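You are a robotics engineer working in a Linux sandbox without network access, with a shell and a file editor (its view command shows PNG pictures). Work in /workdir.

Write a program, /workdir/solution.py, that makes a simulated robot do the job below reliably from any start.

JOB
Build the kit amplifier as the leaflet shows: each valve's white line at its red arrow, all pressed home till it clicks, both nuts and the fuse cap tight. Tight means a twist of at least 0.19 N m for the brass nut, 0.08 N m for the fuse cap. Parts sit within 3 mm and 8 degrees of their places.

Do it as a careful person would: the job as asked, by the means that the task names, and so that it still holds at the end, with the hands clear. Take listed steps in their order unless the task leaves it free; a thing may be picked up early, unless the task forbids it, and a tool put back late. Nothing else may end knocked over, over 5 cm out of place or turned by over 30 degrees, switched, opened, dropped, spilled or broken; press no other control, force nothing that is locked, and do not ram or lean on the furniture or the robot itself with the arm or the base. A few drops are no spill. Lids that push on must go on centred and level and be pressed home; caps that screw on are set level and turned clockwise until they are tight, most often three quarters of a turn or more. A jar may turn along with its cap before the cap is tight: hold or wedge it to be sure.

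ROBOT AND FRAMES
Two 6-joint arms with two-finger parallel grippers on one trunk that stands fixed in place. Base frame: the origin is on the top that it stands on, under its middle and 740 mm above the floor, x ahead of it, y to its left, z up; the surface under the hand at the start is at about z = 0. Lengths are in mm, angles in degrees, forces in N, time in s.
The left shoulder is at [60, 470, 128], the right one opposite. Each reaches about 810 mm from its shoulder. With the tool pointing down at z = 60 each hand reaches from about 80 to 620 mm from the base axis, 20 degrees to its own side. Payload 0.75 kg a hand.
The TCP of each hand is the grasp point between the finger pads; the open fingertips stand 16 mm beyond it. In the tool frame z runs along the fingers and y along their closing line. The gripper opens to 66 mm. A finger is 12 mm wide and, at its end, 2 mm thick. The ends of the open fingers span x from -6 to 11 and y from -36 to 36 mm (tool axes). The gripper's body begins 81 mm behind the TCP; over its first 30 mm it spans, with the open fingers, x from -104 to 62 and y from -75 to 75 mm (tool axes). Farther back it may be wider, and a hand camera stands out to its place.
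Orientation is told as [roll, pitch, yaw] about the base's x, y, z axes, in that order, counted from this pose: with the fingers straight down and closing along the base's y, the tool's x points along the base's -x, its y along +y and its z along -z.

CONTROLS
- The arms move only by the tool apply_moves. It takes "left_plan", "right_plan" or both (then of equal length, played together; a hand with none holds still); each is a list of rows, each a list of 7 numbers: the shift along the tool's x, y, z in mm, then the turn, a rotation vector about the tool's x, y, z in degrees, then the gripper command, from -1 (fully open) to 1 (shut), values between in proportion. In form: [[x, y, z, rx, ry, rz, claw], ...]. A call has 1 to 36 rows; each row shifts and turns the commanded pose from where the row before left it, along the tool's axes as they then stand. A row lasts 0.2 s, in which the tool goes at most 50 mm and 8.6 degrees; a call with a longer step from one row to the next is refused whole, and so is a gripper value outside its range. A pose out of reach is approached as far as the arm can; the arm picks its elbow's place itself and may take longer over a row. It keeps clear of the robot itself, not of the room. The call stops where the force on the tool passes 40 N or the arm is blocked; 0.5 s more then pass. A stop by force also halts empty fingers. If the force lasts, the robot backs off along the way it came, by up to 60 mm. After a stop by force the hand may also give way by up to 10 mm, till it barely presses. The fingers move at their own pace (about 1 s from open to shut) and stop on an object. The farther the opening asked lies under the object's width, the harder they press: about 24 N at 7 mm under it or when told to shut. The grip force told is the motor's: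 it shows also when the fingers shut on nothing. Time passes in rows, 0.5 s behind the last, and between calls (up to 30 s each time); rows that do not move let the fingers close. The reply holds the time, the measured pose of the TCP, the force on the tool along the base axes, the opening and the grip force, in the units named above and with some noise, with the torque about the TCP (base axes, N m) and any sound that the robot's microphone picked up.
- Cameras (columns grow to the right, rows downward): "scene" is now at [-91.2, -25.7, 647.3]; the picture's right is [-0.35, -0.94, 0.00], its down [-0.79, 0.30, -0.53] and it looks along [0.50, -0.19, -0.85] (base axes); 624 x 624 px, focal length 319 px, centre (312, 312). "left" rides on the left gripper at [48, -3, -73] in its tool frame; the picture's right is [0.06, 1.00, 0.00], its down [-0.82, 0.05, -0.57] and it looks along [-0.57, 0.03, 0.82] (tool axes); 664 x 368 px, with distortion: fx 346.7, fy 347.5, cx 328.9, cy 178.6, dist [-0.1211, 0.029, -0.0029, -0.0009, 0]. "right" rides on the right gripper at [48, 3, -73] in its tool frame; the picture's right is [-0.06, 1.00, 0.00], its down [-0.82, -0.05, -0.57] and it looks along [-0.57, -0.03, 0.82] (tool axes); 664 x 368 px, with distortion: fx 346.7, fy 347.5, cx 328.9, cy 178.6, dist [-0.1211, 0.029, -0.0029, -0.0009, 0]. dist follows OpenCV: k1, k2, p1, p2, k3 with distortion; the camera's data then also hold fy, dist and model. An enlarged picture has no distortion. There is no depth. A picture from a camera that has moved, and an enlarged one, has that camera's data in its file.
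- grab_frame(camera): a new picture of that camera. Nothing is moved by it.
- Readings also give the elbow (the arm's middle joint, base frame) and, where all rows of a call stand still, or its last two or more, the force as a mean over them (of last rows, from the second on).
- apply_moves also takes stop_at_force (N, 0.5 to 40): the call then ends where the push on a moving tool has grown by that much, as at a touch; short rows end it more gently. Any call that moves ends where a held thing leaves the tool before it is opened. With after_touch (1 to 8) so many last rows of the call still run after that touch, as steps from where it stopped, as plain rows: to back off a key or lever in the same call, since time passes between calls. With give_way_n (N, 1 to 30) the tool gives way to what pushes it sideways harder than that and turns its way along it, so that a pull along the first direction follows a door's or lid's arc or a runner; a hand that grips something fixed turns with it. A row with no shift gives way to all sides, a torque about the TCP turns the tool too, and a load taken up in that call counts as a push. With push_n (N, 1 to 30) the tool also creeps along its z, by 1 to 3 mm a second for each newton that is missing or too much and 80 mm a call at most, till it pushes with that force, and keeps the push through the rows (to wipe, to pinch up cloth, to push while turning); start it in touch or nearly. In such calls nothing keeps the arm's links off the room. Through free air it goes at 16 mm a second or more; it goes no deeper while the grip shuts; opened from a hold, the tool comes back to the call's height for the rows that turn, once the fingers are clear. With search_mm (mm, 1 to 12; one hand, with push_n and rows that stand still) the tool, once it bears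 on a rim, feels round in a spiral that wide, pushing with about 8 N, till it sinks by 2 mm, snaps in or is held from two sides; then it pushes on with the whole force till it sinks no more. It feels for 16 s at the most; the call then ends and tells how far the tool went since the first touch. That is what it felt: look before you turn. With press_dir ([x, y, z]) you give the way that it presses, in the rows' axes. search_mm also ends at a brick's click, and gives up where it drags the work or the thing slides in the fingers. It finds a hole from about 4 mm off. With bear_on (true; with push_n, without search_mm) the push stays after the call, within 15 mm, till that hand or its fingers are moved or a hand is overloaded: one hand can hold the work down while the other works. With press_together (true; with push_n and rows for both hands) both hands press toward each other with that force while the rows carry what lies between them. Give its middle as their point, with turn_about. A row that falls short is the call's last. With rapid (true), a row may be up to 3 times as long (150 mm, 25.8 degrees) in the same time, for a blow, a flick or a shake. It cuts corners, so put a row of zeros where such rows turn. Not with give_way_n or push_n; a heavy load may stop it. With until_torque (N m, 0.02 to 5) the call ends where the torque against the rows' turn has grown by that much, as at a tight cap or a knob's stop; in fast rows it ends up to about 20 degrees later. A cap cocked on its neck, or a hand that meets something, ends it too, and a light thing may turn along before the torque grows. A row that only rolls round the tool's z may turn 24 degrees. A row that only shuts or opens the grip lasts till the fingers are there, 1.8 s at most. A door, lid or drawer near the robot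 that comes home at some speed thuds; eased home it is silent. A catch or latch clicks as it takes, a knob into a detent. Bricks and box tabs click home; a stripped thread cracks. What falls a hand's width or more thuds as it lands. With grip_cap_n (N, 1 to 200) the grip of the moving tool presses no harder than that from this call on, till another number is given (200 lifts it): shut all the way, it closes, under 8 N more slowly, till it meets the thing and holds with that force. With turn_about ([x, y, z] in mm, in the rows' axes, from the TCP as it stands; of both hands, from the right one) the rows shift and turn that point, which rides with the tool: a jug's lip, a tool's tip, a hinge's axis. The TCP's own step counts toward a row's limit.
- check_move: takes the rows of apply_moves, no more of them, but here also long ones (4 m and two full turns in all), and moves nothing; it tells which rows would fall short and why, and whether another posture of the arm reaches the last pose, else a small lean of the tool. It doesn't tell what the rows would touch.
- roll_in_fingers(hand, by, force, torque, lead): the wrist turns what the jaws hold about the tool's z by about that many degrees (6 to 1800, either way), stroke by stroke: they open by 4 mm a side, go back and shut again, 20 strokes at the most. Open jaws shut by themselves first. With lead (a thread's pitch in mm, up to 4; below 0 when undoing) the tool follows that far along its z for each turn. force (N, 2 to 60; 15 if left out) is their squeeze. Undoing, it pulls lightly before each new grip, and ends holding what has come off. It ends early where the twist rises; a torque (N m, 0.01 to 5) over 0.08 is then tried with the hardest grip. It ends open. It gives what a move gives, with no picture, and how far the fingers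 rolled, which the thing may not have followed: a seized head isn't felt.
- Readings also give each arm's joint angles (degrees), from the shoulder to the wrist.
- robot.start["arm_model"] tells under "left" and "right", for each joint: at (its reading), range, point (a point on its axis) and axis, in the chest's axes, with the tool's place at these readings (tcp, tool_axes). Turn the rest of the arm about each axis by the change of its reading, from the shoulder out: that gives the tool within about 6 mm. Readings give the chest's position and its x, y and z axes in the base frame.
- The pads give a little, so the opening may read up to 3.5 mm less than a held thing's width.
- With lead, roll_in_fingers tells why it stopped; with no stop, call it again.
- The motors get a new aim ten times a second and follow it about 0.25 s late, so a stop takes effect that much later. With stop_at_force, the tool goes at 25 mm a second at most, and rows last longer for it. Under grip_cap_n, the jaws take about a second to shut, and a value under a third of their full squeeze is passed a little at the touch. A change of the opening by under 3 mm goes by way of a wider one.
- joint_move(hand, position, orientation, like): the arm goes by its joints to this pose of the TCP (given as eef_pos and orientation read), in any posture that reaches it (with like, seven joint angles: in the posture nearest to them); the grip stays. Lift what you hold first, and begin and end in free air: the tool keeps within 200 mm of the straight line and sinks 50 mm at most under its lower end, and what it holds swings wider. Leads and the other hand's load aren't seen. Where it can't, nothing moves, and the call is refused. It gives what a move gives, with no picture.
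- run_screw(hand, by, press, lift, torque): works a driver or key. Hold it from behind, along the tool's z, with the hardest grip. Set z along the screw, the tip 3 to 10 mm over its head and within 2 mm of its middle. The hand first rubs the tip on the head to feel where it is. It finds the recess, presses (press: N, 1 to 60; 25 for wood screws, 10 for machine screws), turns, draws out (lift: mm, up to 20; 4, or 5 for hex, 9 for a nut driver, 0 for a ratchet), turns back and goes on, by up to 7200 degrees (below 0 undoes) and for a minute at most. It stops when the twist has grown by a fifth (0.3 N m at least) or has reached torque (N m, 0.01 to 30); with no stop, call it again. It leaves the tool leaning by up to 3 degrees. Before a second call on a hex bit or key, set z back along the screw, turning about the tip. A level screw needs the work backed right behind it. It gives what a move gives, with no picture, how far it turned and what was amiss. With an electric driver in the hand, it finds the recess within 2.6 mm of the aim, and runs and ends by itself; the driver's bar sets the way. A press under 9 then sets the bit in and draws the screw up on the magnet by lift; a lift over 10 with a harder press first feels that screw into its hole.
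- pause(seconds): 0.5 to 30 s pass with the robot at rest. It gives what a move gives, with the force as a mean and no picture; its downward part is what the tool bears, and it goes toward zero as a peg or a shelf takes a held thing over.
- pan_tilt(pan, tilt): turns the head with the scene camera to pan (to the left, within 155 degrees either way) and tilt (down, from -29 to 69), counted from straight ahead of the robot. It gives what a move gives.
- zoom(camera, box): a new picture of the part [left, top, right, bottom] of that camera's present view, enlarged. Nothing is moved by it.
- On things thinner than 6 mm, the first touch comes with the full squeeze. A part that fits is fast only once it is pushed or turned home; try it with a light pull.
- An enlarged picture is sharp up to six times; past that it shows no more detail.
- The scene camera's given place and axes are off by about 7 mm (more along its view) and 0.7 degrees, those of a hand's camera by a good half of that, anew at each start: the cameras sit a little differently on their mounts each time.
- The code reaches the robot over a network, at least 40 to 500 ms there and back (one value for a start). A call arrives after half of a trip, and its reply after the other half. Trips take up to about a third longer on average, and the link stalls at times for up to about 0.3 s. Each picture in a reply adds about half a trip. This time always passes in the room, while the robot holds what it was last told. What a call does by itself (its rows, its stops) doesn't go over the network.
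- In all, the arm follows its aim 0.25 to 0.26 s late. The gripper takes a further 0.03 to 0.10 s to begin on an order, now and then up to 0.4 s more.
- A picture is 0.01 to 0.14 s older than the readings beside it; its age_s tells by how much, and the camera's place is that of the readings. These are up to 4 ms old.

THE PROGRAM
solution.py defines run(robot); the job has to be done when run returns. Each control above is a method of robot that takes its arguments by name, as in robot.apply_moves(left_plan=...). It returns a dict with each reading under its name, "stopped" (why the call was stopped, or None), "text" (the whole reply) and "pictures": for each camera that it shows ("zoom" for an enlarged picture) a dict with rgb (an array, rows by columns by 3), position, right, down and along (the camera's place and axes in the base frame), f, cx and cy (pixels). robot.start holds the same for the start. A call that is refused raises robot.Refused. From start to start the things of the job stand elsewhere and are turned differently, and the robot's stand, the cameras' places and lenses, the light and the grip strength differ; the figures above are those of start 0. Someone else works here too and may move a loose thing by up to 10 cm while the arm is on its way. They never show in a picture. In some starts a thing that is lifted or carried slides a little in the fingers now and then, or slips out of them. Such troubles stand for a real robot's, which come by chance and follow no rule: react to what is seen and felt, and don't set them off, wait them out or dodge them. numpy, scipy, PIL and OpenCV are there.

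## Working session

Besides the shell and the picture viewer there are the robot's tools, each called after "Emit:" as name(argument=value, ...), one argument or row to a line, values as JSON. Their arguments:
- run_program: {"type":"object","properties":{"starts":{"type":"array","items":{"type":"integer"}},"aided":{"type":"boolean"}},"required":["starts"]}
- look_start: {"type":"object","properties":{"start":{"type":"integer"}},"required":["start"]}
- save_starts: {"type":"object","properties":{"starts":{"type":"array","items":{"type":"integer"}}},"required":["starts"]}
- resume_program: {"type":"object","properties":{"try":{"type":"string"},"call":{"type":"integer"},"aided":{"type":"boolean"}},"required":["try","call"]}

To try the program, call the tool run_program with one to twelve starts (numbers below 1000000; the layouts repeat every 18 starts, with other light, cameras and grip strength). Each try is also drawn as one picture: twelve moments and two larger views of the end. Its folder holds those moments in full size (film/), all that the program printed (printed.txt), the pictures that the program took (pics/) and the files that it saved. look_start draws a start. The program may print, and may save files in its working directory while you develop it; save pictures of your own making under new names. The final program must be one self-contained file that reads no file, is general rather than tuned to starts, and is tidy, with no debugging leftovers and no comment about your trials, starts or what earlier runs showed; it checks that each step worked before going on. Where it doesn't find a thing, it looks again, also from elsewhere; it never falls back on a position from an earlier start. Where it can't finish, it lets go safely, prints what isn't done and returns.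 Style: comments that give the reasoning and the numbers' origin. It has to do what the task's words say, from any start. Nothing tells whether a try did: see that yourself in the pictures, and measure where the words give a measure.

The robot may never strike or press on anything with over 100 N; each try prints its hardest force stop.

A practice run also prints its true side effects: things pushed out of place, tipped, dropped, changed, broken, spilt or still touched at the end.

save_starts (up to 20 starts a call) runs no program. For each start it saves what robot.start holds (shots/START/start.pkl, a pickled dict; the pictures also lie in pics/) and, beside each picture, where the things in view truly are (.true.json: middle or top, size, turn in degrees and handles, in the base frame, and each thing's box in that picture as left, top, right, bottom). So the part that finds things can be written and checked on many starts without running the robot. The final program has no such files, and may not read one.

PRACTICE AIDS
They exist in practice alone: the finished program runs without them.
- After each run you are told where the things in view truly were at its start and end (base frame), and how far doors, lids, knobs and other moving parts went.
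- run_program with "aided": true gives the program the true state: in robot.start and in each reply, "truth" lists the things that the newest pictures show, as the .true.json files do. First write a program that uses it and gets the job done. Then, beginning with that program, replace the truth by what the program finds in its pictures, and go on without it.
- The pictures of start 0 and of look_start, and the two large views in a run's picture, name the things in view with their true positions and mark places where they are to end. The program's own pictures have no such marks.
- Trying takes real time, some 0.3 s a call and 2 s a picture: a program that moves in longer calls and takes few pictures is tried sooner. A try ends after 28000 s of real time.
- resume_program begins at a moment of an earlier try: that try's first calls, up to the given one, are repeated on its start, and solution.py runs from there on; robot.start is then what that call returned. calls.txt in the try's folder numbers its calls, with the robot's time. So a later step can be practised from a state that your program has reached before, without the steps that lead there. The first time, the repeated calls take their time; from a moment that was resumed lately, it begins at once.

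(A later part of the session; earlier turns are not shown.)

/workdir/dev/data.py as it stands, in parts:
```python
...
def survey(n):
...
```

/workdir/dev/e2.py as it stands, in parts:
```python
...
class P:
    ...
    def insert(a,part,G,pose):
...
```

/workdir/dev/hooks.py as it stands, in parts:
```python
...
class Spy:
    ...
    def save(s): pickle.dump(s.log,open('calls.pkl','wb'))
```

```bash
cd /workdir && cat src/40_arm.py src/50_room.py
```

```text
# ---------------------------------------------------------------------------------------------
# The arms. Links and ranges are those of robot.start["arm_model"]; both arms are counted with
# the right arm's signs, and the joint that has no range is left out.
# ---------------------------------------------------------------------------------------------

UPPER_ARM, UPPER_ARM_BEND = np.hypot(60, 300), np.degrees(np.arctan2(60, 300))
FOREARM, WRIST_TO_TCP, OPENING = 300.0, 199.7, 66.0
TOOL_DOWN = turn(1, 180)
# Kept a few degrees inside the true ranges, and clear of the straight elbow and wrist.
JOINT_LOW = np.array([-165, -95, 24, -150, 12, -170])
JOINT_HIGH = np.array([165, 66, 168, 150, 123, 170])


def links(shoulder, q):
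    """Frames at the six joints (the axes are z, y, y, z, y, z) and at the TCP."""
    waist = shift(*shoulder) @ turn(2, q[0])
    upper = waist @ turn(1, q[1])
    elbow = upper @ shift(60, 0, 300) @ turn(1, q[2])
    forearm = elbow @ turn(2, q[3])
    wrist = forearm @ shift(z=FOREARM) @ turn(1, q[4])
    hand = wrist @ turn(2, q[5])
    return waist, upper, elbow, forearm, wrist, hand, hand @ shift(z=WRIST_TO_TCP)


def joints(shoulder, tool):
    """Joint angles for a tool pose, elbow up; None where it is too far off."""
    wrist = put(tool, -WRIST_TO_TCP * EZ) - shoulder
    far = length(wrist)
    if not 30 < far < UPPER_ARM + FOREARM:
        return None
    bend = np.arccos((far ** 2 - UPPER_ARM ** 2 - FOREARM ** 2) / (2 * UPPER_ARM * FOREARM))
    lift = np.arctan2(FOREARM * np.sin(bend), UPPER_ARM + FOREARM * np.cos(bend))
    q0 = heading(wrist)
    q1 = np.degrees(np.arctan2(length(wrist[:2]), wrist[2]) - lift) - UPPER_ARM_BEND
    q2 = np.degrees(bend) + UPPER_ARM_BEND
    m = turn(1, -q1 - q2) @ turn(2, -q0) @ tool
    return np.array([q0, q1, q2, heading(m[:2, 2]), heading((m[2, 2], length(m[:2, 2]))),
                     heading((-m[2, 0], m[2, 1]))])


def slack(q):
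    """How far each joint hangs from its command, and how far its friction lets it trail.

    Both follow the levers of the links' weights; the factors are fitted to steps in free air.
    """
    a = np.radians([q[1] + UPPER_ARM_BEND, q[1] + q[2], q[3], q[4]])
    (upper, fore, roll, pitch), c = np.sin(a), np.cos(a)
    hand = fore * c[3] + c[1] * pitch * c[2]
    sag = (0, 1.1 * upper + 0.6 * fore + 0.1 * hand, 0.55 * fore + 0.1 * hand,
           -0.55 * fore * pitch * roll, 0.35 * (c[1] * pitch + fore * c[3] * c[2]), 0)
    band = 0.25, max(0.48 * (upper + fore + 0.67 * hand) - 0.05, 0.15), 0.45, 0.15, 0.1, 0.22
    return np.array(sag), np.array(band)


class Calibration:
    """A Kalman filter for all that the readings get wrong.

    For each arm: six joint offsets, its camera's seat (a twist) and the give of its three
    pitch joints under their own weight. Then the scene camera's seat and the chassis's pose.
    Every picture of the chassis ties them together.
    """

    ARM = {"left": slice(0, 15), "right": slice(15, 30)}
    SEAT = {"left": slice(6, 12), "right": slice(21, 27), "scene": slice(30, 36)}
    CHASSIS = slice(36, 42)

    def __init__(self):
        arm = [1.5, 1.5, 1.5, 2.5, 2.5, 2.5] + [3] * 3 + [0.4] * 3 + [0.4] * 3
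        self.x = np.zeros(42)
        self.covariance = np.diag(np.array(arm * 2 + [6, 6, 9] + [0.6] * 3 + [1] * 6) ** 2)
        self.anchor = np.eye(4)
        self.arms = {}

    def free_chassis(self, rough):
        """Forgets where the chassis was; it still stands flat on the table."""
        self.anchor = rough
        self.x[self.CHASSIS] = 0
        self.covariance[self.CHASSIS] = self.covariance[:, self.CHASSIS] = 0
        self.covariance[self.CHASSIS, self.CHASSIS] = np.diag(
            np.array([20, 20, 0.5, 0.03, 0.03, 4]) ** 2)

    def chassis(self, x=None):
        return self.anchor @ twist((self.x if x is None else x)[self.CHASSIS])

    def offsets(self, name, q, x=None):
        """True minus read joint angles. The give follows the lever of the links beyond."""
        own = (self.x if x is None else x)[self.ARM[name]]
        upper, fore, hand = np.sin(np.radians(np.cumsum(q[[1, 2, 4]]) + (UPPER_ARM_BEND, 0, 0)))
        return own[:6] + (0, own[12] * (upper + 0.6 * fore + 0.2 * hand),
                          own[13] * (fore + 0.3 * hand), 0, own[14] * hand, 0)

    def camera(self, view, x=None):
        x = self.x if x is None else x
        seat = twist(x[self.SEAT[view.camera]])
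        if view.camera == "scene":
            return view.stated @ seat
        arm = self.arms[view.camera]
        q = view.joints + self.offsets(arm.name, view.joints, x)
        return links(arm.shoulder, q)[-1] @ arm.mount @ seat

    def apparent(self, view):
        """How the chassis's apparent pose in a view depends on the state, and its covariance."""
        back = inverse(self.chassis()) @ self.camera(view)
        _, slopes = derivative(
            lambda x: untwist(back @ inverse(self.camera(view, x)) @ self.chassis(x)), self.x)
        # What no constant explains, about the camera: 0.25 mm and 0.05 degrees a picture.
        _, loose = derivative(lambda x: untwist(back @ twist(x) @ inverse(back)), np.zeros(6))
        noise = loose @ np.diag(np.array([0.25] * 3 + [0.05] * 3) ** 2) @ loose.T
        return slopes, noise, slopes @ self.covariance @ slopes.T + noise

    def learn(self, view, fit, slopes, noise):
        """Takes in a fit that was made with the expectation from apparent() as its prior."""
        expected = slopes @ self.covariance @ slopes.T + noise
        gain = self.covariance @ slopes.T @ np.linalg.inv(expected)
        seen, before = inverse(view.pose) @ fit.pose, self.x
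        for _ in range(3):
            miss = untwist(inverse(self.chassis()) @ self.camera(view) @ seen)
            self.x = before + gain @ (miss + slopes @ (self.x - before))
        self.covariance = self.covariance - gain @ (expected - fit.covariance) @ gain.T
        if view.camera != "scene":
            # Load and posture change the offsets a little, so the filter never quite freezes.
            first = self.ARM[view.camera].start
            self.covariance[range(first, first + 6), range(first, first + 6)] += 0.02 ** 2
        view.pose = self.chassis() @ inverse(seen)


def hand_pieces(width):
    """The gripper's convex pieces, the fingers first: rectangles (x, x, y, y, z) in the tool frame."""
    fingers = [[(-6, 7, s * width / 2, s * (width / 2 + 2.5), 16.5),
                (-27, 31, s * (width / 2 + 2), s * (width / 2 + 21), -45),
                (-23, 23, s * (width / 2 + 3), s * (width / 2 + 24), -75)] for s in (-1, 1)]
    body = [(-26, 26, -76, 76, -75, -102), (26, 60, -13, 13, -68, -110),
            (-112, 30, -28, 28, -97, -140), (-36, 36, -36, 36, -140, -235)]
    return [np.array(piece, float) for piece in
            fingers + [[box[:5], box[:4] + box[5:]] for box in body]]


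def corners(piece):
    return piece[:, [[0, 2, 4], [0, 3, 4], [1, 3, 4], [1, 2, 4]]].reshape(-1, 3)


def hand_points(width):
    """Points all over the gripper's surface, densest on the fingers."""
    points = []
    for number, piece in enumerate(hand_pieces(width)):
        step = 6 if number < 2 else 14
        for a, b in zip(piece, piece[1:]):
            for share in np.linspace(0, 1, int(abs(b[4] - a[4]) / step) + 2):
                x0, x1, y0, y1, z = a + share * (b - a)
                x, y = np.meshgrid(np.linspace(x0, x1, int(abs(x1 - x0) / step) + 2),
                                   np.linspace(y0, y1, int(abs(y1 - y0) / step) + 2))
                outer = (x == x0) | (x == x1) | (y == y0) | (y == y1) | (share == 0)
                points.append(np.stack([x, y, 0 * x + z], -1)[outer])
    return np.vstack(points)


class Arm:
    """One arm, moved by true poses of its TCP."""

    def __init__(self, robot, name, calibration):
        self.robot, self.name, self.calibration = robot, name, calibration
        calibration.arms[name] = self
        model = robot.start["arm_model"][name]
        self.shoulder = np.add(robot.start["chest position"], model["point"][1])
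        self.signs = np.array([model["axis"][0][2], 1, 1] * 2)[[0, 1, 2, 3, 4, 3]]
        self.read(robot.start)
        self.mount = inverse(self.stated) @ stated_pose(robot.start["pictures"][name])
        self.command = self.stated
        self.synced = False
        self.extra, self.doubt = np.zeros((6, 2)), np.tile(np.diag([0.3, 0.1]) ** 2, (6, 1, 1))
        self.claw = -1.0

    def read(self, reply):
        self.reply = reply
        axes = Rotation.from_euler("xyz", reply[self.name + "_orientation"], degrees=True)
        self.stated = frame(axes.as_matrix(), reply[self.name + "_eef_pos"]) @ TOOL_DOWN
        self.q = self.joints_at(self.stated)
        self.width = reply[self.name + "_width"]
        return reply

    def joints_at(self, stated):
        """The joint readings are rounded to 0.1 degree, the pose is finer: use that if it can."""
        told = np.delete(self.reply[self.name + "_joint angles"], 2) * self.signs
        q = joints(self.shoulder, stated)
        return told if q is None or q[2] < 20 else told + wrap(q - told)

    def pose_at(self, q):
        return links(self.shoulder, q + self.calibration.offsets(self.name, q))[-1]

    @property
    def pose(self):
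        return self.pose_at(self.q)

    def solve(self, pose):
        """Joint readings that give a true pose; None out of reach."""
        q = joints(self.shoulder, pose)
        if q is not None:
            q = q - self.calibration.offsets(self.name, q - self.calibration.offsets(self.name, q))
            if (q > JOINT_LOW).all() and (q < JOINT_HIGH).all():
                return q
        return None

    def reach(self, pose):
        q = self.solve(pose)
        if q is None:
            raise Trouble("out of reach")
        return q

    def play(self, commands, **options):
        """Plays commanded joint angles, a row for each, split up where a row would be too long."""
        rows = []
        for q in commands:
            goal = links(self.shoulder, q)[-1]
            whole = untwist(inverse(self.command) @ goal)
            count = int(max(length(whole[:3]) / 48, length(whole[3:]) / 8.4)) + 1
            for left in range(count, 0, -1):
                step = untwist(inverse(self.command) @ goal) / left
                self.command = self.command @ twist(step)
                rows.append([*map(float, step), float(self.claw)])
        for first in range(0, len(rows), 36):
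            reply = self.send(rows[first:first + 36], **options)
            if reply["stopped"]:
                break
        return reply

    def send(self, rows, **options):
        reply = self.read(self.robot.apply_moves(**{self.name + "_plan": rows}, **options))
        if reply["stopped"] or "out of reach" in reply["text"] or "push_n" in options:
            # After a stop or a guided move the robot's command is only roughly known.
            self.command, self.synced = self.stated, False
        return reply

    def sync(self):
        """joint_move takes an absolute pose, which makes the command known again. For free air."""
        if self.synced:
            return
        goal = links(self.shoulder, self.resting(self.q))[-1]
        turns = Rotation.from_matrix((goal @ TOOL_DOWN)[:3, :3]).as_euler("xyz", degrees=True)
        try:
            self.read(self.robot.joint_move(
                hand=self.name, position=goal[:3, 3].tolist(), orientation=turns.tolist(),
                like=self.reply[self.name + "_joint angles"]))
            self.command, self.synced = goal, True
        except self.robot.Refused:
            pass

    def resting(self, q):
        """The command under which the joints stay at q."""
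        return q - slack(q)[0] - self.extra[:, 0]

    def follow(self, path, touching=False, **options):
        """Runs along joint angles, each command just far enough ahead to make its joint slide.

        The lead is taken back at the end, or the joints would creep on.
        """
        steps = np.diff([self.q, *path], axis=0)
        ways = np.tanh(steps / 0.06)
        commands = [self.resting(q) + (slack(q)[1] - self.extra[:, 1]) * way
                    for q, way in zip(path, ways)]
        reply = self.play(commands + [commands[-1], self.resting(path[-1])], **options)
        if not (touching or reply["stopped"] or "out of reach" in reply["text"]):
            self.learn(self.q - path[-1], ways[-1], abs(steps).sum())
        return reply

    def learn(self, miss, way, travelled):
        """A Kalman filter for each joint: how much more it hangs and how much less it trails than
        slack() says. A joint lands within about 0.12 degree; its sag drifts as the arm travels."""
        self.doubt[:, 0, 0] += min(0.001 * travelled, 0.05)
        self.doubt[:, 1, 1] += 0.0005
        slopes = np.stack([np.ones(6), way], 1) * (abs(way) > 0.8)[:, None]
        both = (self.doubt @ slopes[..., None])[..., 0]
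        gain = both / ((both * slopes).sum(1) + 0.12 ** 2)[:, None]
        self.extra = np.clip(self.extra + gain * miss[:, None], (-3, -0.4), (3, 0.2))
        self.doubt -= gain[:, :, None] * both[:, None]

    def settle(self, goal, within=0.8, point=(0, 0, 0)):
        """Nudges the joints till a point of the tool frame is so near to where the goal puts it.

        Errors in height count half. The wrist joints jump by 0.3 degree when they break free, so
        they are left alone once the tool points right to 0.8 degree.
        """
        for nudges in range(7):
            miss = put(goal, point) - put(self.pose, point)
            askew = length(untwist(inverse(goal) @ self.pose)[3:]) > 0.8
            if nudges == 6 or not askew and length(miss * (1, 1, 0.5)) < within:
                return length(miss * (1, 1, 0.5))
            if askew:
                self.follow([self.reach(goal)])
            else:
                _, slopes = derivative(
                    lambda q: put(self.pose_at(np.r_[q, self.q[3:]]), point), self.q[:3])
                self.follow([self.q + np.r_[np.linalg.solve(slopes, miss), 0, 0, 0]])

    def sweep(self, *stops):
        """Joint angles from here through the stops, one set for each row, slower at the end."""
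        path, q = [], self.q
        for stop in stops:
            marks = [self.pose_at(q + (stop - q) * k / 4) for k in range(5)]
            steps = np.array([untwist(inverse(a) @ b) for a, b in zip(marks, marks[1:])])
            count = int(4 * max(length(steps[:, :3]).max() / 40, length(steps[:, 3:]).max() / 7.5)) + 1
            path += [q + (stop - q) * (k + 1) / count for k in range(count)]
            q = stop
        before = path[-2] if len(path) > 1 else self.q
        return np.array(path[:-1] + [before + 0.7 * (q - before), q])

    def set_opening(self, width):
        self.claw = float(np.clip(1 - 2 * width / OPENING, -1, 1))


# ---------------------------------------------------------------------------------------------
# Keeping clear of things
# ---------------------------------------------------------------------------------------------

AMPLE = 20.0


def clearances(solids, poses, points):
    """For each pose, how near its points come to the table or a solid (AMPLE at the most)."""
    poses = np.asarray(poses)
    placed = points @ poses[:, :3, :3].transpose(0, 2, 1) + poses[:, None, :3, 3]
    least = np.minimum(placed[..., 2].min(1), AMPLE)
    owner, placed = np.repeat(np.arange(len(poses)), len(points)), placed.reshape(-1, 3)
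    low, high = placed.min(0) - AMPLE, placed.max(0) + AMPLE
    for solid in solids:
        if (solid.low < high).all() and (solid.high > low).all():
            near = np.flatnonzero(placed[:, 2] < solid.high[2] + AMPLE)
            for axis in range(2):
                along = placed[near, axis]
                near = near[(along > solid.low[axis] - AMPLE) & (along < solid.high[axis] + AMPLE)]
            np.minimum.at(least, owner[near], solid.gap(placed[near]))
    return least


def route(arm, goal, solids, points, wanted=12.0):
    """Joint angles to pass on the way to a tool pose: up, across and down, as low as is clear.

    Near its ends the way need be no clearer than the ends themselves.
    """
    def overhead(pose, level):
        """Straight up as far as the arm reaches, then inward to the level."""
        stops, inward = [], unit((arm.shoulder - pose[:3, 3]) * (1, 1, 0))
        while pose[2, 3] < level - 1:
            pose = lifted(pose, min(25, level - pose[2, 3]))
            for _ in range(25):
                q = arm.solve(pose)
                if q is not None:
                    stops.append(q)
                    break
                pose = shift(*(4 * inward)) @ pose
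        return stops

    def shortfall(stops):
        poses = [start]
        for a, b in zip([arm.q] + stops, stops):
            count = int(abs(b - a) @ (0.6, 0.6, 0.5, 0.3, 0.3, 0.12)) + 1
            poses += [arm.pose_at(a + (b - a) * (k + 1) / count) for k in range(count)]
        gaps = clearances(solids, poses, points)
        away = np.array([[length(p[:3, 3] - end[:3, 3]) for end in (start, goal)] for p in poses])
        needed = np.minimum((gaps[[0, -1]] - 1 + 0.05 * away).min(1), wanted)
        return (needed - gaps).max()

    start, end = arm.pose, arm.solve(goal)
    if end is None:
        raise Trouble("out of reach")
    options = []
    for tucked in (False, True):
        for level in (0, 110, 150, 190, 230, 270, 310):
            ups, downs = overhead(start, level), overhead(goal, level)[::-1] + [end]
            middle = []
            if tucked:
                # The arm folds before it swings round, which keeps it off the far things.
                folded = np.array([0, -15, 110, 0, 85, 0])
                middle = [folded + q * (1, 0, 0, 0, 0, 1) for q in ([arm.q, *ups][-1], downs[0])]
            options.append((shortfall(ups + middle + downs), ups + middle + downs))
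            if options[-1][0] <= 0:
                return options[-1][1]
    missing, stops = min(options, key=lambda option: option[0])
    if missing > wanted - 4:
        raise Trouble("no clear way")
    return stops
```

```bash
cd /workdir && cat dev/data.py dev/hooks.py dev/e_base.py dev/e3.py build.py mont.py tmp/o.py; df -h . | tail -1; nproc; free -g
```

```text
import os; os.environ['OPENBLAS_NUM_THREADS']='1'
import pickle, sys, glob, time, numpy as np
sys.path[:0]=['/workdir/dev','/workdir']
from lib import *
from mont import mont
np.set_printoptions(precision=1,suppress=True,linewidth=200)
def survey(n):
    f='/workdir/tmp/sv%d.pkl'%n
    if not os.path.exists(f):
        P=pickle.load(open(glob.glob('/workdir/runs/01[034]_start%d/pics.pkl'%n)[0],'rb'))
        T=[p for p in P if p['tag']=='tile']; pic=dict(T[0]['p']); pic['rgb']=np.vstack([np.hstack([t['p']['rgb'] for t in T[4*j:4*j+4]]) for j in range(2)])
        truth={}
        for p in P:
            for t in p['truth']: truth[t['name'],tuple(np.round(np.array(t['centre'])/1000,6))]=t
        U=[]
        for t in truth.values():
            if not any(u['name']==t['name'] and length(np.subtract(u['centre'],t['centre']))<5 for u in U): U.append(t)
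        pickle.dump(dict(pic=pic,pose=T[0]['pose'],chassis=T[0]['chassis'],tool=T[0]['tool'],q=T[0]['q'],truth=U,other=[p for p in P if p['tag'] in('lying','lyingzoom','pan','overview')],cal=[p for p in P if p['tag'] is None]),open(f,'wb'))
    return pickle.load(open(f,'rb'))
def mkview(pic,cam,pose):
    v=View(pic,cam); v.pose=pose; return v
def true_chassis(S):
    c=[t for t in S['truth'] if 'chassis' in t['name']][0]; return shift(*c['centre'][:2])@turn(2,c['yaw'])
KN={'output transformer':TRANSFORMER,'plug-in capacitor':CAPACITOR,**{k.name:k for k in KINDS}}
def draw(v,outline,img=None,col=(0,255,0),k=1,off=(0,0)):
    img=v.rgb.copy() if img is None else img
    px,_=in_picture(v,outline)
    for p in px[v.shows(px,0)]:
        q=((p+.5-off)*k-.5).round().astype(int)
        if 0<=q[0]<img.shape[1] and 0<=q[1]<img.shape[0]: cv2.circle(img,tuple(map(int,q)),1 if k>1 else 0,col,-1)
    return img
def crop(v,outline,size=330,pad=1.25,gain=1.0,dots=True):
    px,_=in_picture(v,outline); c=(px.min(0)+px.max(0))/2; h=(px.max(0)-px.min(0)).max()/2*pad+3; k=size/(2*h); off=c-h
    img=cv2.warpAffine(v.rgb,np.array([[k,0,(.5-off[0])*k-.5],[0,k,(.5-off[1])*k-.5]]),(size,size),flags=cv2.INTER_CUBIC)
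    img=(255*(img/255.)**(1/gain)).astype(np.uint8)
    return draw(v,outline,img,k=k,off=off) if dots else img
def cover_fingers(v,p):
    pose,w=p['tool'][v.camera]
    for h in hand_pieces(w)[:2]: v.cover(put(pose,corners(h)))
import pickle, time, traceback, sys
np.set_printoptions(precision=2, suppress=True, linewidth=200)
class Spy:
    """dev only: logs every call"""
    def __init__(s, robot):
        s._r=robot; s.start=robot.start; s.Refused=robot.Refused; s.log=[]; s.n=0; s.truth=robot.start.get('truth'); s.t=0; s.arms={}
    def __getattr__(s, name):
        def call(**kw):
            r=getattr(s._r,name)(**kw); s.n+=1; s.t=r.get('t',s.t)
            if r.get('truth') and r.get('pictures'): s.truth=r['truth']
            s.log.append(dict(n=s.n,name=name,kw=kw,r={k:v for k,v in r.items() if k not in('pictures','truth')},cmd={k:(a.command.copy(),a.synced) for k,a in s.arms.items()}))
            extra=[l for l in r['text'].split('\n') if not l.startswith(('t:','left_','right_','chest','head pan','left joints','right joints')) and 'it has an f' not in l and l.strip()]
            if extra and name not in('grab_frame',): print('   [%d %s]'%(s.n,name),' | '.join(extra),flush=True)
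            return r
        return call
    def save(s): pickle.dump(s.log,open('calls.pkl','wb'))
def down(at,yaw,pitch=0): return shift(*at)@turn(2,yaw)@turn(1,pitch)@TOOL_DOWN
class B:
    def __init__(s,robot):
        s.robot=robot; s.cal=Calibration(); s.arms={n:Arm(robot,n,s.cal) for n in('left','right')}; robot.arms=s.arms; s.pics=[]; s.note=None
    def look(s,cam,at=None,half=None,tag=None):
        if at is None: p=s.robot.grab_frame(camera=cam)['pictures'][cam]
        else:
            v=View(s.robot.start['pictures'][cam],cam) if cam!='scene' else s.overview
            if cam!='scene': a=s.arms[cam]; v.joints=a.q
            v.pose=s.cal.camera(v); u=v.project(at); w=max(half*v.scale(at),26)*v.size/v.size.min(); w=np.minimum(w,v.size/2); u=np.clip(u,w,v.size-w)
            p=s.robot.zoom(camera=cam,box=[*map(float,u-w),*map(float,u+w)])['pictures']['zoom']
        v=View(p,cam)
        if cam!='scene': a=s.arms[cam]; v.joints=a.joints_at(v.stated@inverse(a.mount))
        v.pose=s.cal.camera(v)
        for a in s.arms.values():
            if cam in('scene',a.name):
                for h in hand_pieces(a.width)[:(9 if cam=='scene' else 2)]: v.cover(put(a.pose,corners(h)))
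        s.pics.append(dict(n=s.robot.n,p=p,cam=cam,pose=v.pose,tag=tag,chassis=s.cal.chassis(),tool={k:(a.pose,a.width) for k,a in s.arms.items()},truth=s.robot.truth,note=s.note,q={k:a.q for k,a in s.arms.items()}))
        return v
    def see(s,v,wide=False):
        out=lambda v,p: chassis_outline(put(inverse(p),v.eye))
        sl,no,ex=s.cal.apparent(v); guess=start=s.cal.chassis()
        if wide:
            em=EdgeMap(v,v.size/2,v.size.max()/2+20,2); best=[]
            for yaw in (-6,-3,0,3,6):
                p=guess@turn(2,yaw); sc,d=em.best(moved(p,out(v,p)),70); best.append((sc,d,p))
            sc,d,p=max(best,key=lambda b:b[0]); start=v.pose@twist(np.r_[0,0,0,np.degrees(d[::-1]/v.focal*(-1,1)),0])@inverse(v.pose)@p
        f=Fit([v],out,guess,ex,(8,6,4,3,2,2) if wide else (4,3,2,2),start)
        s.sup=getattr(s,"sup",[])+[round(f.support,2)]
        if f.support>.5: s.cal.learn(v,f,sl,no); s.pics[-1]['pose']=v.pose; s.pics[-1]['chassis']=s.cal.chassis()
        return f
    def go(s,a,*poses):
        qs=[a.solve(p) for p in poses]; assert all(q is not None for q in qs),[untwist(p) for p in poses]
        a.sync(); return a.follow(a.sweep(*qs))
    def park(s,a):
        p=a.pose.copy(); p[2,3]=max(p[2,3],230)
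        s.go(a,*([p] if a.solve(p) is not None else []),down((300,a.shoulder[1],280),0))
    def setup(s,names=('left','right'),truth=False):
        for a in s.arms.values(): s.park(a)
        s.robot.pan_tilt(pan=0,tilt=60); s.overview=v=s.look('scene')
        s.cal.free_chassis(chassis_candidates(v)[0])
        if truth:
            t=[t for t in s.robot.truth if 'chassis' in t['name']][0]; s.cal.free_chassis(shift(*t['centre'][:2])@turn(2,t['yaw']))
            s.cal.covariance[[36,37,41],[36,37,41]]=.3**2
        s.see(s.look('scene',put(s.cal.chassis(),50*EZ),190),True)
        for n in names:
            a=s.arms[n]; c=s.cal.chassis()[:3,3]; az=heading(c-a.shoulder)
            for i,(dy,pitch,z,back) in enumerate(((0,0,220,90),(60,0,190,70),(0,-25,190,110),(-60,0,190,70),(0,15,200,70))):
                P=c-put(turn(2,az+dy),back*EX); d=P[:2]-a.shoulder[:2]; P[:2]=a.shoulder[:2]+unit(d)*min(length(d),470); P[2]=z
                s.go(a,down(P,az+dy,pitch)); s.see(s.look(n),i<3)
            s.park(a)
        print('chassis',untwist(s.cal.chassis()),min(s.sup))
def run(robot):
    robot=Spy(robot); b=B(robot); T=time.time()
    try: experiment(b)
    except Exception: traceback.print_exc(file=sys.stdout)
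    robot.save(); pickle.dump(b.pics,open('pics.pkl','wb')); print('real',time.time()-T,'sim',robot.t)
def experiment(b):
    rb=b.robot; b.setup()
    b.look('scene',tag='overview'); f=b.overview.focal[0]; w=int(.48*f)
    for j in (-1,0):
        for i in (-2,-1,0,1):
            p=rb.zoom(camera='scene',box=[312+i*w,322+j*w,312+(i+1)*w,322+(j+1)*w])['pictures']['zoom']
            b.pics.append(dict(p=p,cam='scene',pose=b.cal.camera(View(p,'scene')),tag='tile',truth=rb.truth,chassis=b.cal.chassis(),tool={k:(a.pose,a.width) for k,a in b.arms.items()},q={k:a.q for k,a in b.arms.items()}))
    for pan in (70,-70,0):
        rb.pan_tilt(pan=pan,tilt=60); b.look('scene',tag='pan')
    seen={}
    for p in b.pics:
        for t in p['truth']: seen[t['name'],tuple(t['centre'])]=t
    for t in seen.values():
        if t['tilt']>5 and ('valve' in t['name'] or 'capac' in t['name']) or t['name']=='fuse':
            c=np.array(t['centre']); a=min(b.arms.values(),key=lambda a:length(a.shoulder-c)); az=heading(c-a.shoulder); b.note=t
            for dy in ((0,90) if t['name']!='fuse' else (0,)):
                for pitch in (0,-10,-20,-30):
                    T=shift(c[0],c[1],0)@turn(2,az)@turn(1,pitch)@turn(2,dy)@shift(-30,0,150)@TOOL_DOWN
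                    if a.solve(T) is not None: break
                else: continue
                U=lifted(T,40); b.go(a,*([U] if dy==0 and a.solve(U) is not None else []),T); b.look(a.name,tag='lying')
            if t['name']!='fuse': b.note=t; b.park(a); b.look('scene',c,60,tag='lyingzoom')
import sys,glob
src=''.join(open(f).read() for f in sorted(glob.glob('/workdir/src/*.py')))
extra=''.join('\n\n'+open(f).read() for f in sys.argv[1:])
open('/workdir/solution.py','w').write(src+extra)
open('/workdir/dev/lib.py','w').write(src)
compile(src+extra,'solution.py','exec')
import sys
from PIL import Image
def mont(files,out,cols,scale=1.0):
    ims=[Image.open(f).convert('RGB') if isinstance(f,str) else Image.fromarray(f) for f in files]
    ims=[i.resize((int(i.width*scale),int(i.height*scale)),Image.LANCZOS) for i in ims]
    w=max(i.width for i in ims);h=max(i.height for i in ims)
    W=Image.new('RGB',(w*cols,h*((len(ims)+cols-1)//cols)))
    for k,i in enumerate(ims): W.paste(i,((k%cols)*w,(k//cols)*h))
    W.save(out)
if __name__=='__main__':
    mont(sys.argv[4:],sys.argv[1],int(sys.argv[2]),float(sys.argv[3]))
import sys; sys.path.insert(0,'dev')
from data import *
P=pickle.load(open('runs/009_start10/pics.pkl','rb')); ims=[]; seen=set()
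for tag in('show','pre'):
  for p in P:
    if p['tag']==tag and (tag,p['note'][0]) not in seen:
        seen.add((tag,p['note'][0])); K=KN[p['note'][0]]; v=mkview(p['p'],p['cam'],p['pose'])
        if tag=='pre': cover_fingers(v,p)
        out=lambda v,q:K.outline(put(inverse(q),v.eye)); g=p['note'][1]
        em=EdgeMap(v,v.project(put(g,K.height/2*EZ)),330,2); sc,d=em.best(moved(g,out(v,g)),50); st=shift(*(v.pose[:3,:2]@d/v.scale(g[:3,3])))@g
        f=Fit([v],out,g,(8,8,6,4,4,.01),(8,6,4,3,2,2),st); print(tag,K.name,round(sc,2),round(f.support,2),f.count,untwist(inverse(g)@f.pose))
        ims.append(crop(v,moved(f.pose,out(v,f.pose)),400,1.1,1.6))
mont(ims,'tmp/a.png',5)
/dev/vda        252G  3.7G   78G   5% /
2
               total        used        free      shared  buff/cache   available
Mem:               3           0           2           0           0           3
Swap:              0           0           0
```

```bash
cd /workdir && cat dev/e2.py; ls runs; du -sh runs
```

```text
K={ # name: d,h,grip(TCP above foot),rim,seat,targets,yaw
'output transformer':(52,44,34,108,50,STUDS,None),
'brass nut':(24,13,18.5,108,94,STUDS,None),
'plug-in capacitor':(28,58,46,58.7,50,CAPACITOR_SOCKETS,None),
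'rectifier valve':(37,102,68,60.7,50,[RECTIFIER_SOCKET],0),
'small valve':(21,57,44,57.7,50,SMALL_SOCKETS,0),
'valve shield':(27,48,44,108,50,SMALL_SOCKETS,None),
'power valve':(32,95,62,60.7,50,POWER_SOCKETS,0),
'fuse':(6,32,40,69.5,50,[FUSE_HOLDER],None),
'fuse cap':(22,30,28,84,56,[FUSE_HOLDER],None),
'jewel':(19,16,20,62,51,[LAMP],None),
'pointer knob':(28,19,21,66,52,SHAFTS,0)}
def kname(n): return 'jewel' if 'jewel' in n else n
class P:
    def __init__(s,t):
        s.name=kname(t['name']); s.d,s.h,s.grip,s.rim,s.seat,s.targets,s.yaw=K[s.name]; s.set(t); s.done=False
    def set(s,t): s.pose=shift(*t['centre'][:2],t['centre'][2]-t['size'][2]/2)@turn(2,t['yaw']); s.t=t
    def points(s): return np.vstack([arc(0,0,z,s.d/2,12)[:,:3] for z in np.linspace(0,s.h,5)])
def show(a,tag,ref=None):
    r=a.reply; n=a.name
    print('  ',tag,'t',r['t'],'' if ref is None else untwist(inverse(ref[0])@a.pose@ref[1]),'F',r.get(n+'_mean force',r[n+'_wrist_force']),r[n+'_moment'],'w',a.width,r[n+'_gripper_force'],flush=True)
def experiment(b):
    rb=b.robot; b.setup(truth=True); seen={}
    for pan in (80,-80,0):
        rb.pan_tilt(pan=pan,tilt=60); b.look('scene')
    for p in b.pics:
        for t in p['truth']:
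            if kname(t['name']) in K: seen[t['name'],tuple(t['centre'])]=t
    parts=[P(t) for t in seen.values()]; print(list(seen)); C=b.cal.chassis()
    variant=int(round(C[0,3]))%2 if VARIANT is None else VARIANT
    def solids(but=None):
        S=[Solid(C,53,0,(162,97)),Solid(np.eye(4),700,30),Solid(np.eye(4),40,60),Solid(shift(530,C[1,3]),250,0,(15,180))]
        S+=[Solid(shift(60,y),150,110) for y in(-470,470)]+[Solid(C@shift(*at),108,4) for at in STUDS]+[Solid(C@shift(*FUSE_HOLDER),70,8)]
        return S+[Solid(p.pose,p.h,p.d/2) for p in parts if p is not but]
    def travel(a,goal,part=None,G=None):
        pts=hand_points(a.width)
        if part is not None: pts=np.vstack([pts,put(inverse(G),part.points())])
        a.sync(); a.follow(a.sweep(*route(a,goal,solids(part),pts)))
    def line(a,goal,step,**kw):
        a.sync(); p=a.pose; n=int(length(goal[:3,3]-p[:3,3])/step)+1
        return a.follow(np.array([a.solve(between(p,goal,(k+1)/n)) for k in range(n)]),**kw)
    def jaw(a,w,**kw): a.set_opening(w); return a.send([[0,0,0,0,0,0,a.claw]],**kw)
    def rate(a,poses,part,up):
        ok=[i for i,p in enumerate(poses) if a.solve(p) is not None and a.solve(lifted(p,up)) is not None and abs(a.solve(p)[5])<150]
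        out=np.full(len(poses),-99.)
        if ok: out[ok]=clearances(solids(part),[poses[i] for i in ok],hand_points(min(part.d+14,66))[hand_points(min(part.d+14,66))[:,2]<8])
        return out
    def Gs(part): return [down((0,0,part.grip),y) for y in range(0,360,15)]
    def best(a,part,pose,up,free):
        G=Gs(part); r1=rate(a,[part.pose@g for g in G],part,45)
        if free:
            r2=rate(a,[pose@g for g in G],part,up); face=lambda T: -abs(a.solve(T)[5])/100 if a.solve(T) is not None else 0
            i=np.argmax(np.minimum(r1,12)+[face(part.pose@g) for g in G]); j=np.argmax(np.minimum(r2,12)+[face(pose@g) for g in G])
            return min(r1[i],r2[j]),G[i],pose@G[j]@inverse(G[i])
        r=np.minimum(r1,rate(a,[pose@g for g in G],part,up)); i=r.argmax(); return r[i],G[i],pose
    def park(a):
        a.set_opening(66); travel(a,down((300,a.shoulder[1],280),0))
    def truth(part,near):
        c=[t for t in rb.truth if kname(t['name'])==part.name]
        if not c: return None
        t=min(c,key=lambda t:length(np.array(t['centre'])-near)); return t if length(np.array(t['centre'])-near)<150 else None
    def tell(part,pose,tag):
        t=truth(part,put(pose,part.h/2*EZ))
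        if t: print('   truth',tag,put(inverse(pose),t['centre'])-part.h/2*EZ,'yaw',round(wrap(t['yaw']-heading(pose[:,0])),1),'tilt',t['tilt'],t['foot_top_z'],t['size'],{k:v for k,v in t.items() if k not in('name','centre','size','yaw','tilt','foot_top_z','box')})
        return t
    def pick(a,part,G):
        o=b.arms['left' if a.name=='right' else 'right']
        if length(o.pose[:3,3]-(300,o.shoulder[1],280))>40: park(o)
        a.set_opening(66); T=part.pose@G; b.note=(part.name,part.pose,None)
        travel(a,lifted(T,max(45,part.h-part.grip+36)) if a.solve(lifted(T,max(45,part.h-part.grip+36))) is not None else lifted(T,45)); b.look(a.name,tag='pre'); t=tell(part,part.pose,'pre')
        if t and length(np.array(t['centre'][:2])-part.pose[:2,3])>1.5: print('MOVED'); G=inverse(turn(2,t['yaw']))@turn(2,heading(part.pose[:,0]))@G; part.set(t); T=part.pose@G; travel(a,lifted(T,45))
        a.set_opening(min(part.d+16,66)); line(a,lifted(T,30),20); line(a,T,8); n=rb.n; m=a.settle(T,0.8); print('   settle',round(m,2),rb.n-n)
        jaw(a,0); show(a,'grip',(T,np.eye(4)))
        G=inverse(part.pose)@a.pose; H=inverse(G); c=put(H,(0,0,part.grip-12)); H=shift(0,-c[1],0)@H; G=inverse(H)
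        line(a,lifted(a.pose,30),10); b.note=(part.name,a.pose@H,H); b.look(a.name,tag='held'); tell(part,a.pose@H,'held'); show(a,'lifted')
        return G
    shown=set()
    def display(a,part,G):
        if part.name in shown: return
        shown.add(part.name); eye=b.overview.eye; s=np.sign(a.shoulder[1]); at=np.array([250,s*230,270.]); ray=unit(at-eye); side=unit(np.cross(ray,EZ))
        for sg in (1,-1):
            for tilt in (45,35,25,15,0):
                z=-np.cos(np.radians(tilt))*EZ+np.sin(np.radians(tilt))*np.cross(side,EZ); y=sg*side
                T=frame(np.array([np.cross(y,z),y,z]).T,at)
                if a.solve(T) is not None: break
            else: continue
            travel(a,T,part,G); pp=a.pose@inverse(G); b.note=(part.name,pp,inverse(G)); b.look('scene',put(pp,part.h/2*EZ),part.h/2+15,tag='show')
    def stand(a,part,G,pose):
        T=pose@G; travel(a,lifted(T,25),part,G); line(a,lifted(T,3),8); a.settle(lifted(T,3),1); line(a,lifted(T,-2),2); show(a,'stand',(pose,inverse(G)))
        jaw(a,min(part.d+16,66)); line(a,lifted(a.pose,45) if a.solve(lifted(a.pose,45)) is not None else lifted(a.pose,25),12); b.note=(part.name,pose,None); b.look(a.name,tag='stood'); t=tell(part,pose,'stood'); part.pose=pose
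        if t: part.set(t)
    def insert(a,part,G,pose):
        H=inverse(G); foot=H[:3,3]; ref=(pose,H); top=lifted(pose,part.rim-part.seat); still=[[0,0,0,0,0,0,1.]]
        travel(a,lifted(top,12)@G,part,G); line(a,lifted(top,4)@G,4); n=rb.n; m=a.settle(lifted(top,4)@G,0.5,foot); print('   settle',round(m,2),rb.n-n,a.bias); show(a,'hover',ref)
        b.note=(part.name,a.pose@H,H); b.look('scene',put(top,(0,0,part.h/3)),60,tag='hover'); b.look(a.name,tag='hover'); tell(part,a.pose@H,'hover')
        d=(a.stated[:3,:3].T@-EZ)
        if variant==0:
            line(a,lifted(top,-8)@G,1.5,stop_at_force=8); show(a,'touch',ref); z=(a.pose@H)[2,3]
            if z>part.rim-3: a.send(still*2,push_n=8,search_mm=5); show(a,'search',ref)
            elif part.rim-part.seat>12: line(a,lifted(pose,-3)@G,3,stop_at_force=8); show(a,'down',ref)
            for f in ((8,) if part.name in('brass nut','fuse cap','fuse','output transformer') else (8,14,20,28)):
                a.send(still*8,push_n=f); show(a,'push%d'%f,ref)
                if 'click' in a.reply['text']: break
        else:
            a.send(still*2,push_n=10 if part.name in('brass nut','fuse cap','fuse','output transformer') else 22,search_mm=5); show(a,'search',ref)
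        b.note=(part.name,a.pose@H,H); b.look(a.name,tag='in'); tell(part,pose,'in')
        if part.name in('brass nut','fuse cap'):
            for k in range(3):
                a.read(rb.roll_in_fingers(hand=a.name,by=360,force=20,torque=0.25 if part.name=='brass nut' else 0.11,lead=1.0+variant)); a.lose_command(); show(a,'roll',ref); b.look(a.name,tag='rolled'); tell(part,pose,'rolled')
                if 'torque' in a.reply['text'].lower() or 'twist' in a.reply['text'].lower() and k>0: break
        a.set_opening(min(part.d+12,66)); a.sync(); jaw(a,min(part.d+12,66)); show(a,'open',ref)
        for up in (50,35,20):
            if a.solve(lifted(a.pose,up)) is not None: line(a,lifted(a.pose,up),10); break
        part.pose=pose; part.done=True; b.note=(part.name,pose,None); b.look(a.name,tag='done'); tell(part,pose,'done')
    for name in K:
        for at in K[name][5]:
            try:
                todo=[p for p in parts if p.name==name and not p.done]
                if not todo: print('NO',name); continue
                pose=C@shift(*at,K[name][4]); up=K[name][3]-K[name][4]+13
                opts=[(*best(a,p,pose,up,p.yaw is None),a,p) for a in b.arms.values() for p in todo]; r,G,T,a,part=max(opts,key=lambda o:min(o[0],8))
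                if r<1:
                    to=min(b.arms.values(),key=lambda a:length(a.shoulder-pose[:3,3])); fro=b.arms['left' if to.name=='right' else 'right']; part=min(todo,key=lambda p:length(p.pose[:3,3]-fro.shoulder))
                    spots=[shift(x,y) for x in(130,160,100,190) for y in(0,-40,40,-70,70) if length(np.array((x,y))-to.shoulder[:2])<540]
                    free=clearances(solids(part),[lifted(s,30) for s in spots],arc(0,0,0,part.d/2+25,16)[:,:3])
                    r,G,T=max([best(fro,part,s,28,True) for s,f in zip(spots,free) if f>3],key=lambda o:min(o[0],10))
                    print('RELAY',name,fro.name,round(r,1),T[:3,3]); G=pick(fro,part,G); display(fro,part,G); stand(fro,part,G,T)
                    a=to; r,G,T=best(a,part,pose,up,part.yaw is None)
                print('PART',name,at,a.name,round(r,1),'reach',round(length((T[:3,3]-a.shoulder)[:2])),flush=True); part.done=True
                if r<-20: continue
                G=pick(a,part,G); display(a,part,G); insert(a,part,G,T)
            except Exception:
                traceback.print_exc(file=sys.stdout)
                for a in b.arms.values():
                    if a.claw==1: jaw(a,66)
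            rb.save()
    for a in b.arms.values(): park(a)
    b.note=None; b.look('scene',put(C,70*EZ),190,tag='end')
002_start0
003_start0
004_start4
005_start0
005_start1
005_start2
005_start3
005_start4
005_start5
006_start12
007_start16
007_start6
007_start7
008_start13
009_start10
009_start13
009_start14
009_start9
010_start18
010_start19
010_start20
010_start21
011_start21
012_start21
013_start22
013_start23
013_start24
013_start25
013_start26
013_start27
013_start28
013_start29
013_start30
013_start31
013_start32
013_start33
014_start34
014_start35
1.6G	runs
```

```bash
cd /workdir && cat > tmp/m.py <<'E'
import sys; sys.path.insert(0,'dev')
from data import *
from PIL import Image
n=int(sys.argv[1]); S=survey(n); print(S['pic']['rgb'].shape,S['pic']['f'],S['pic']['cx'],S['pic']['cy'])
Image.fromarray(S['pic']['rgb']).save('tmp/a.png')
for t in S['truth']: print(t['name'],np.round(t['centre']),t['size'],t['yaw'],t['tilt'],t.get('foot_top_z'),{k:v for k,v in t.items() if k not in('name','centre','size','yaw','tilt','foot_top_z','box')})
E
python3 tmp/m.py 23
```

```text
(1248, 2496, 3) 1300.3 1248.0 578.5
amplifier chassis [267. -23.  54.] [324.0, 194.0, 108.0] -16.0 0 [0.0, 108.0] {}
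output transformer [376. 413.  22.] [52.0, 52.0, 44.0] 87.0 0 [0.0, 44.0] {}
output transformer [498. 314.  22.] [52.0, 52.0, 44.0] -55.0 0 [0.0, 44.0] {}
fuse [ 310. -371.   20.] [6.0, 6.0, 32.0] -90.0 0 [4.0, 36.0] {}
brass nut [105. 147.   7.] [24.0, 24.0, 13.0] 110.0 0 [0.0, 13.0] {}
brass nut [ 24. 256.   7.] [24.0, 24.0, 13.0] -72.0 0 [0.0, 13.0] {}
plug-in capacitor [370. 202.  29.] [28.0, 28.0, 58.0] 106.0 0 [0.0, 58.0] {}
plug-in capacitor [504. 180.  29.] [28.0, 28.0, 58.0] 114.0 0 [0.0, 58.0] {}
rectifier valve [ 434. -320.   51.] [37.0, 37.0, 102.0] -172.0 0 [0.0, 102.0] {}
small valve [ 283. -183.   10.] [21.0, 21.0, 57.0] 99.0 90 [-2.0, 22.0] {}
small valve [ 358. -329.   19.] [21.0, 21.0, 57.0] 50.0 63 [-6.0, 44.0] {}
valve shield [ 208. -496.   24.] [27.0, 27.0, 48.0] -101.0 0 [0.0, 48.0] {}
valve shield [  48. -275.   24.] [27.0, 27.0, 48.0] -87.0 0 [0.0, 48.0] {}
power valve [ 344. -177.   15.] [32.0, 32.0, 95.0] -121.0 91 [-7.0, 38.0] {}
power valve [ 490. -450.   48.] [32.0, 32.0, 95.0] -53.0 0 [0.0, 95.0] {}
fuse cap [ 194. -290.   15.] [22.0, 22.0, 30.0] -13.0 0 [0.0, 30.0] {}
pointer knob [364. 283.  10.] [28.0, 28.0, 19.0] -137.0 0 [0.0, 19.0] {}
pointer knob [237. 232.  10.] [28.0, 28.0, 19.0] -26.0 0 [0.0, 19.0] {}
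lamp lens [ 249. -303.    9.] [18.0, 18.0, 17.0] -97.0 0 [0.0, 17.0] {}
orange keycap [285. 483.   6.] [18.0, 18.0, 11.0] -74.0 0 [0.0, 11.0] {}
```

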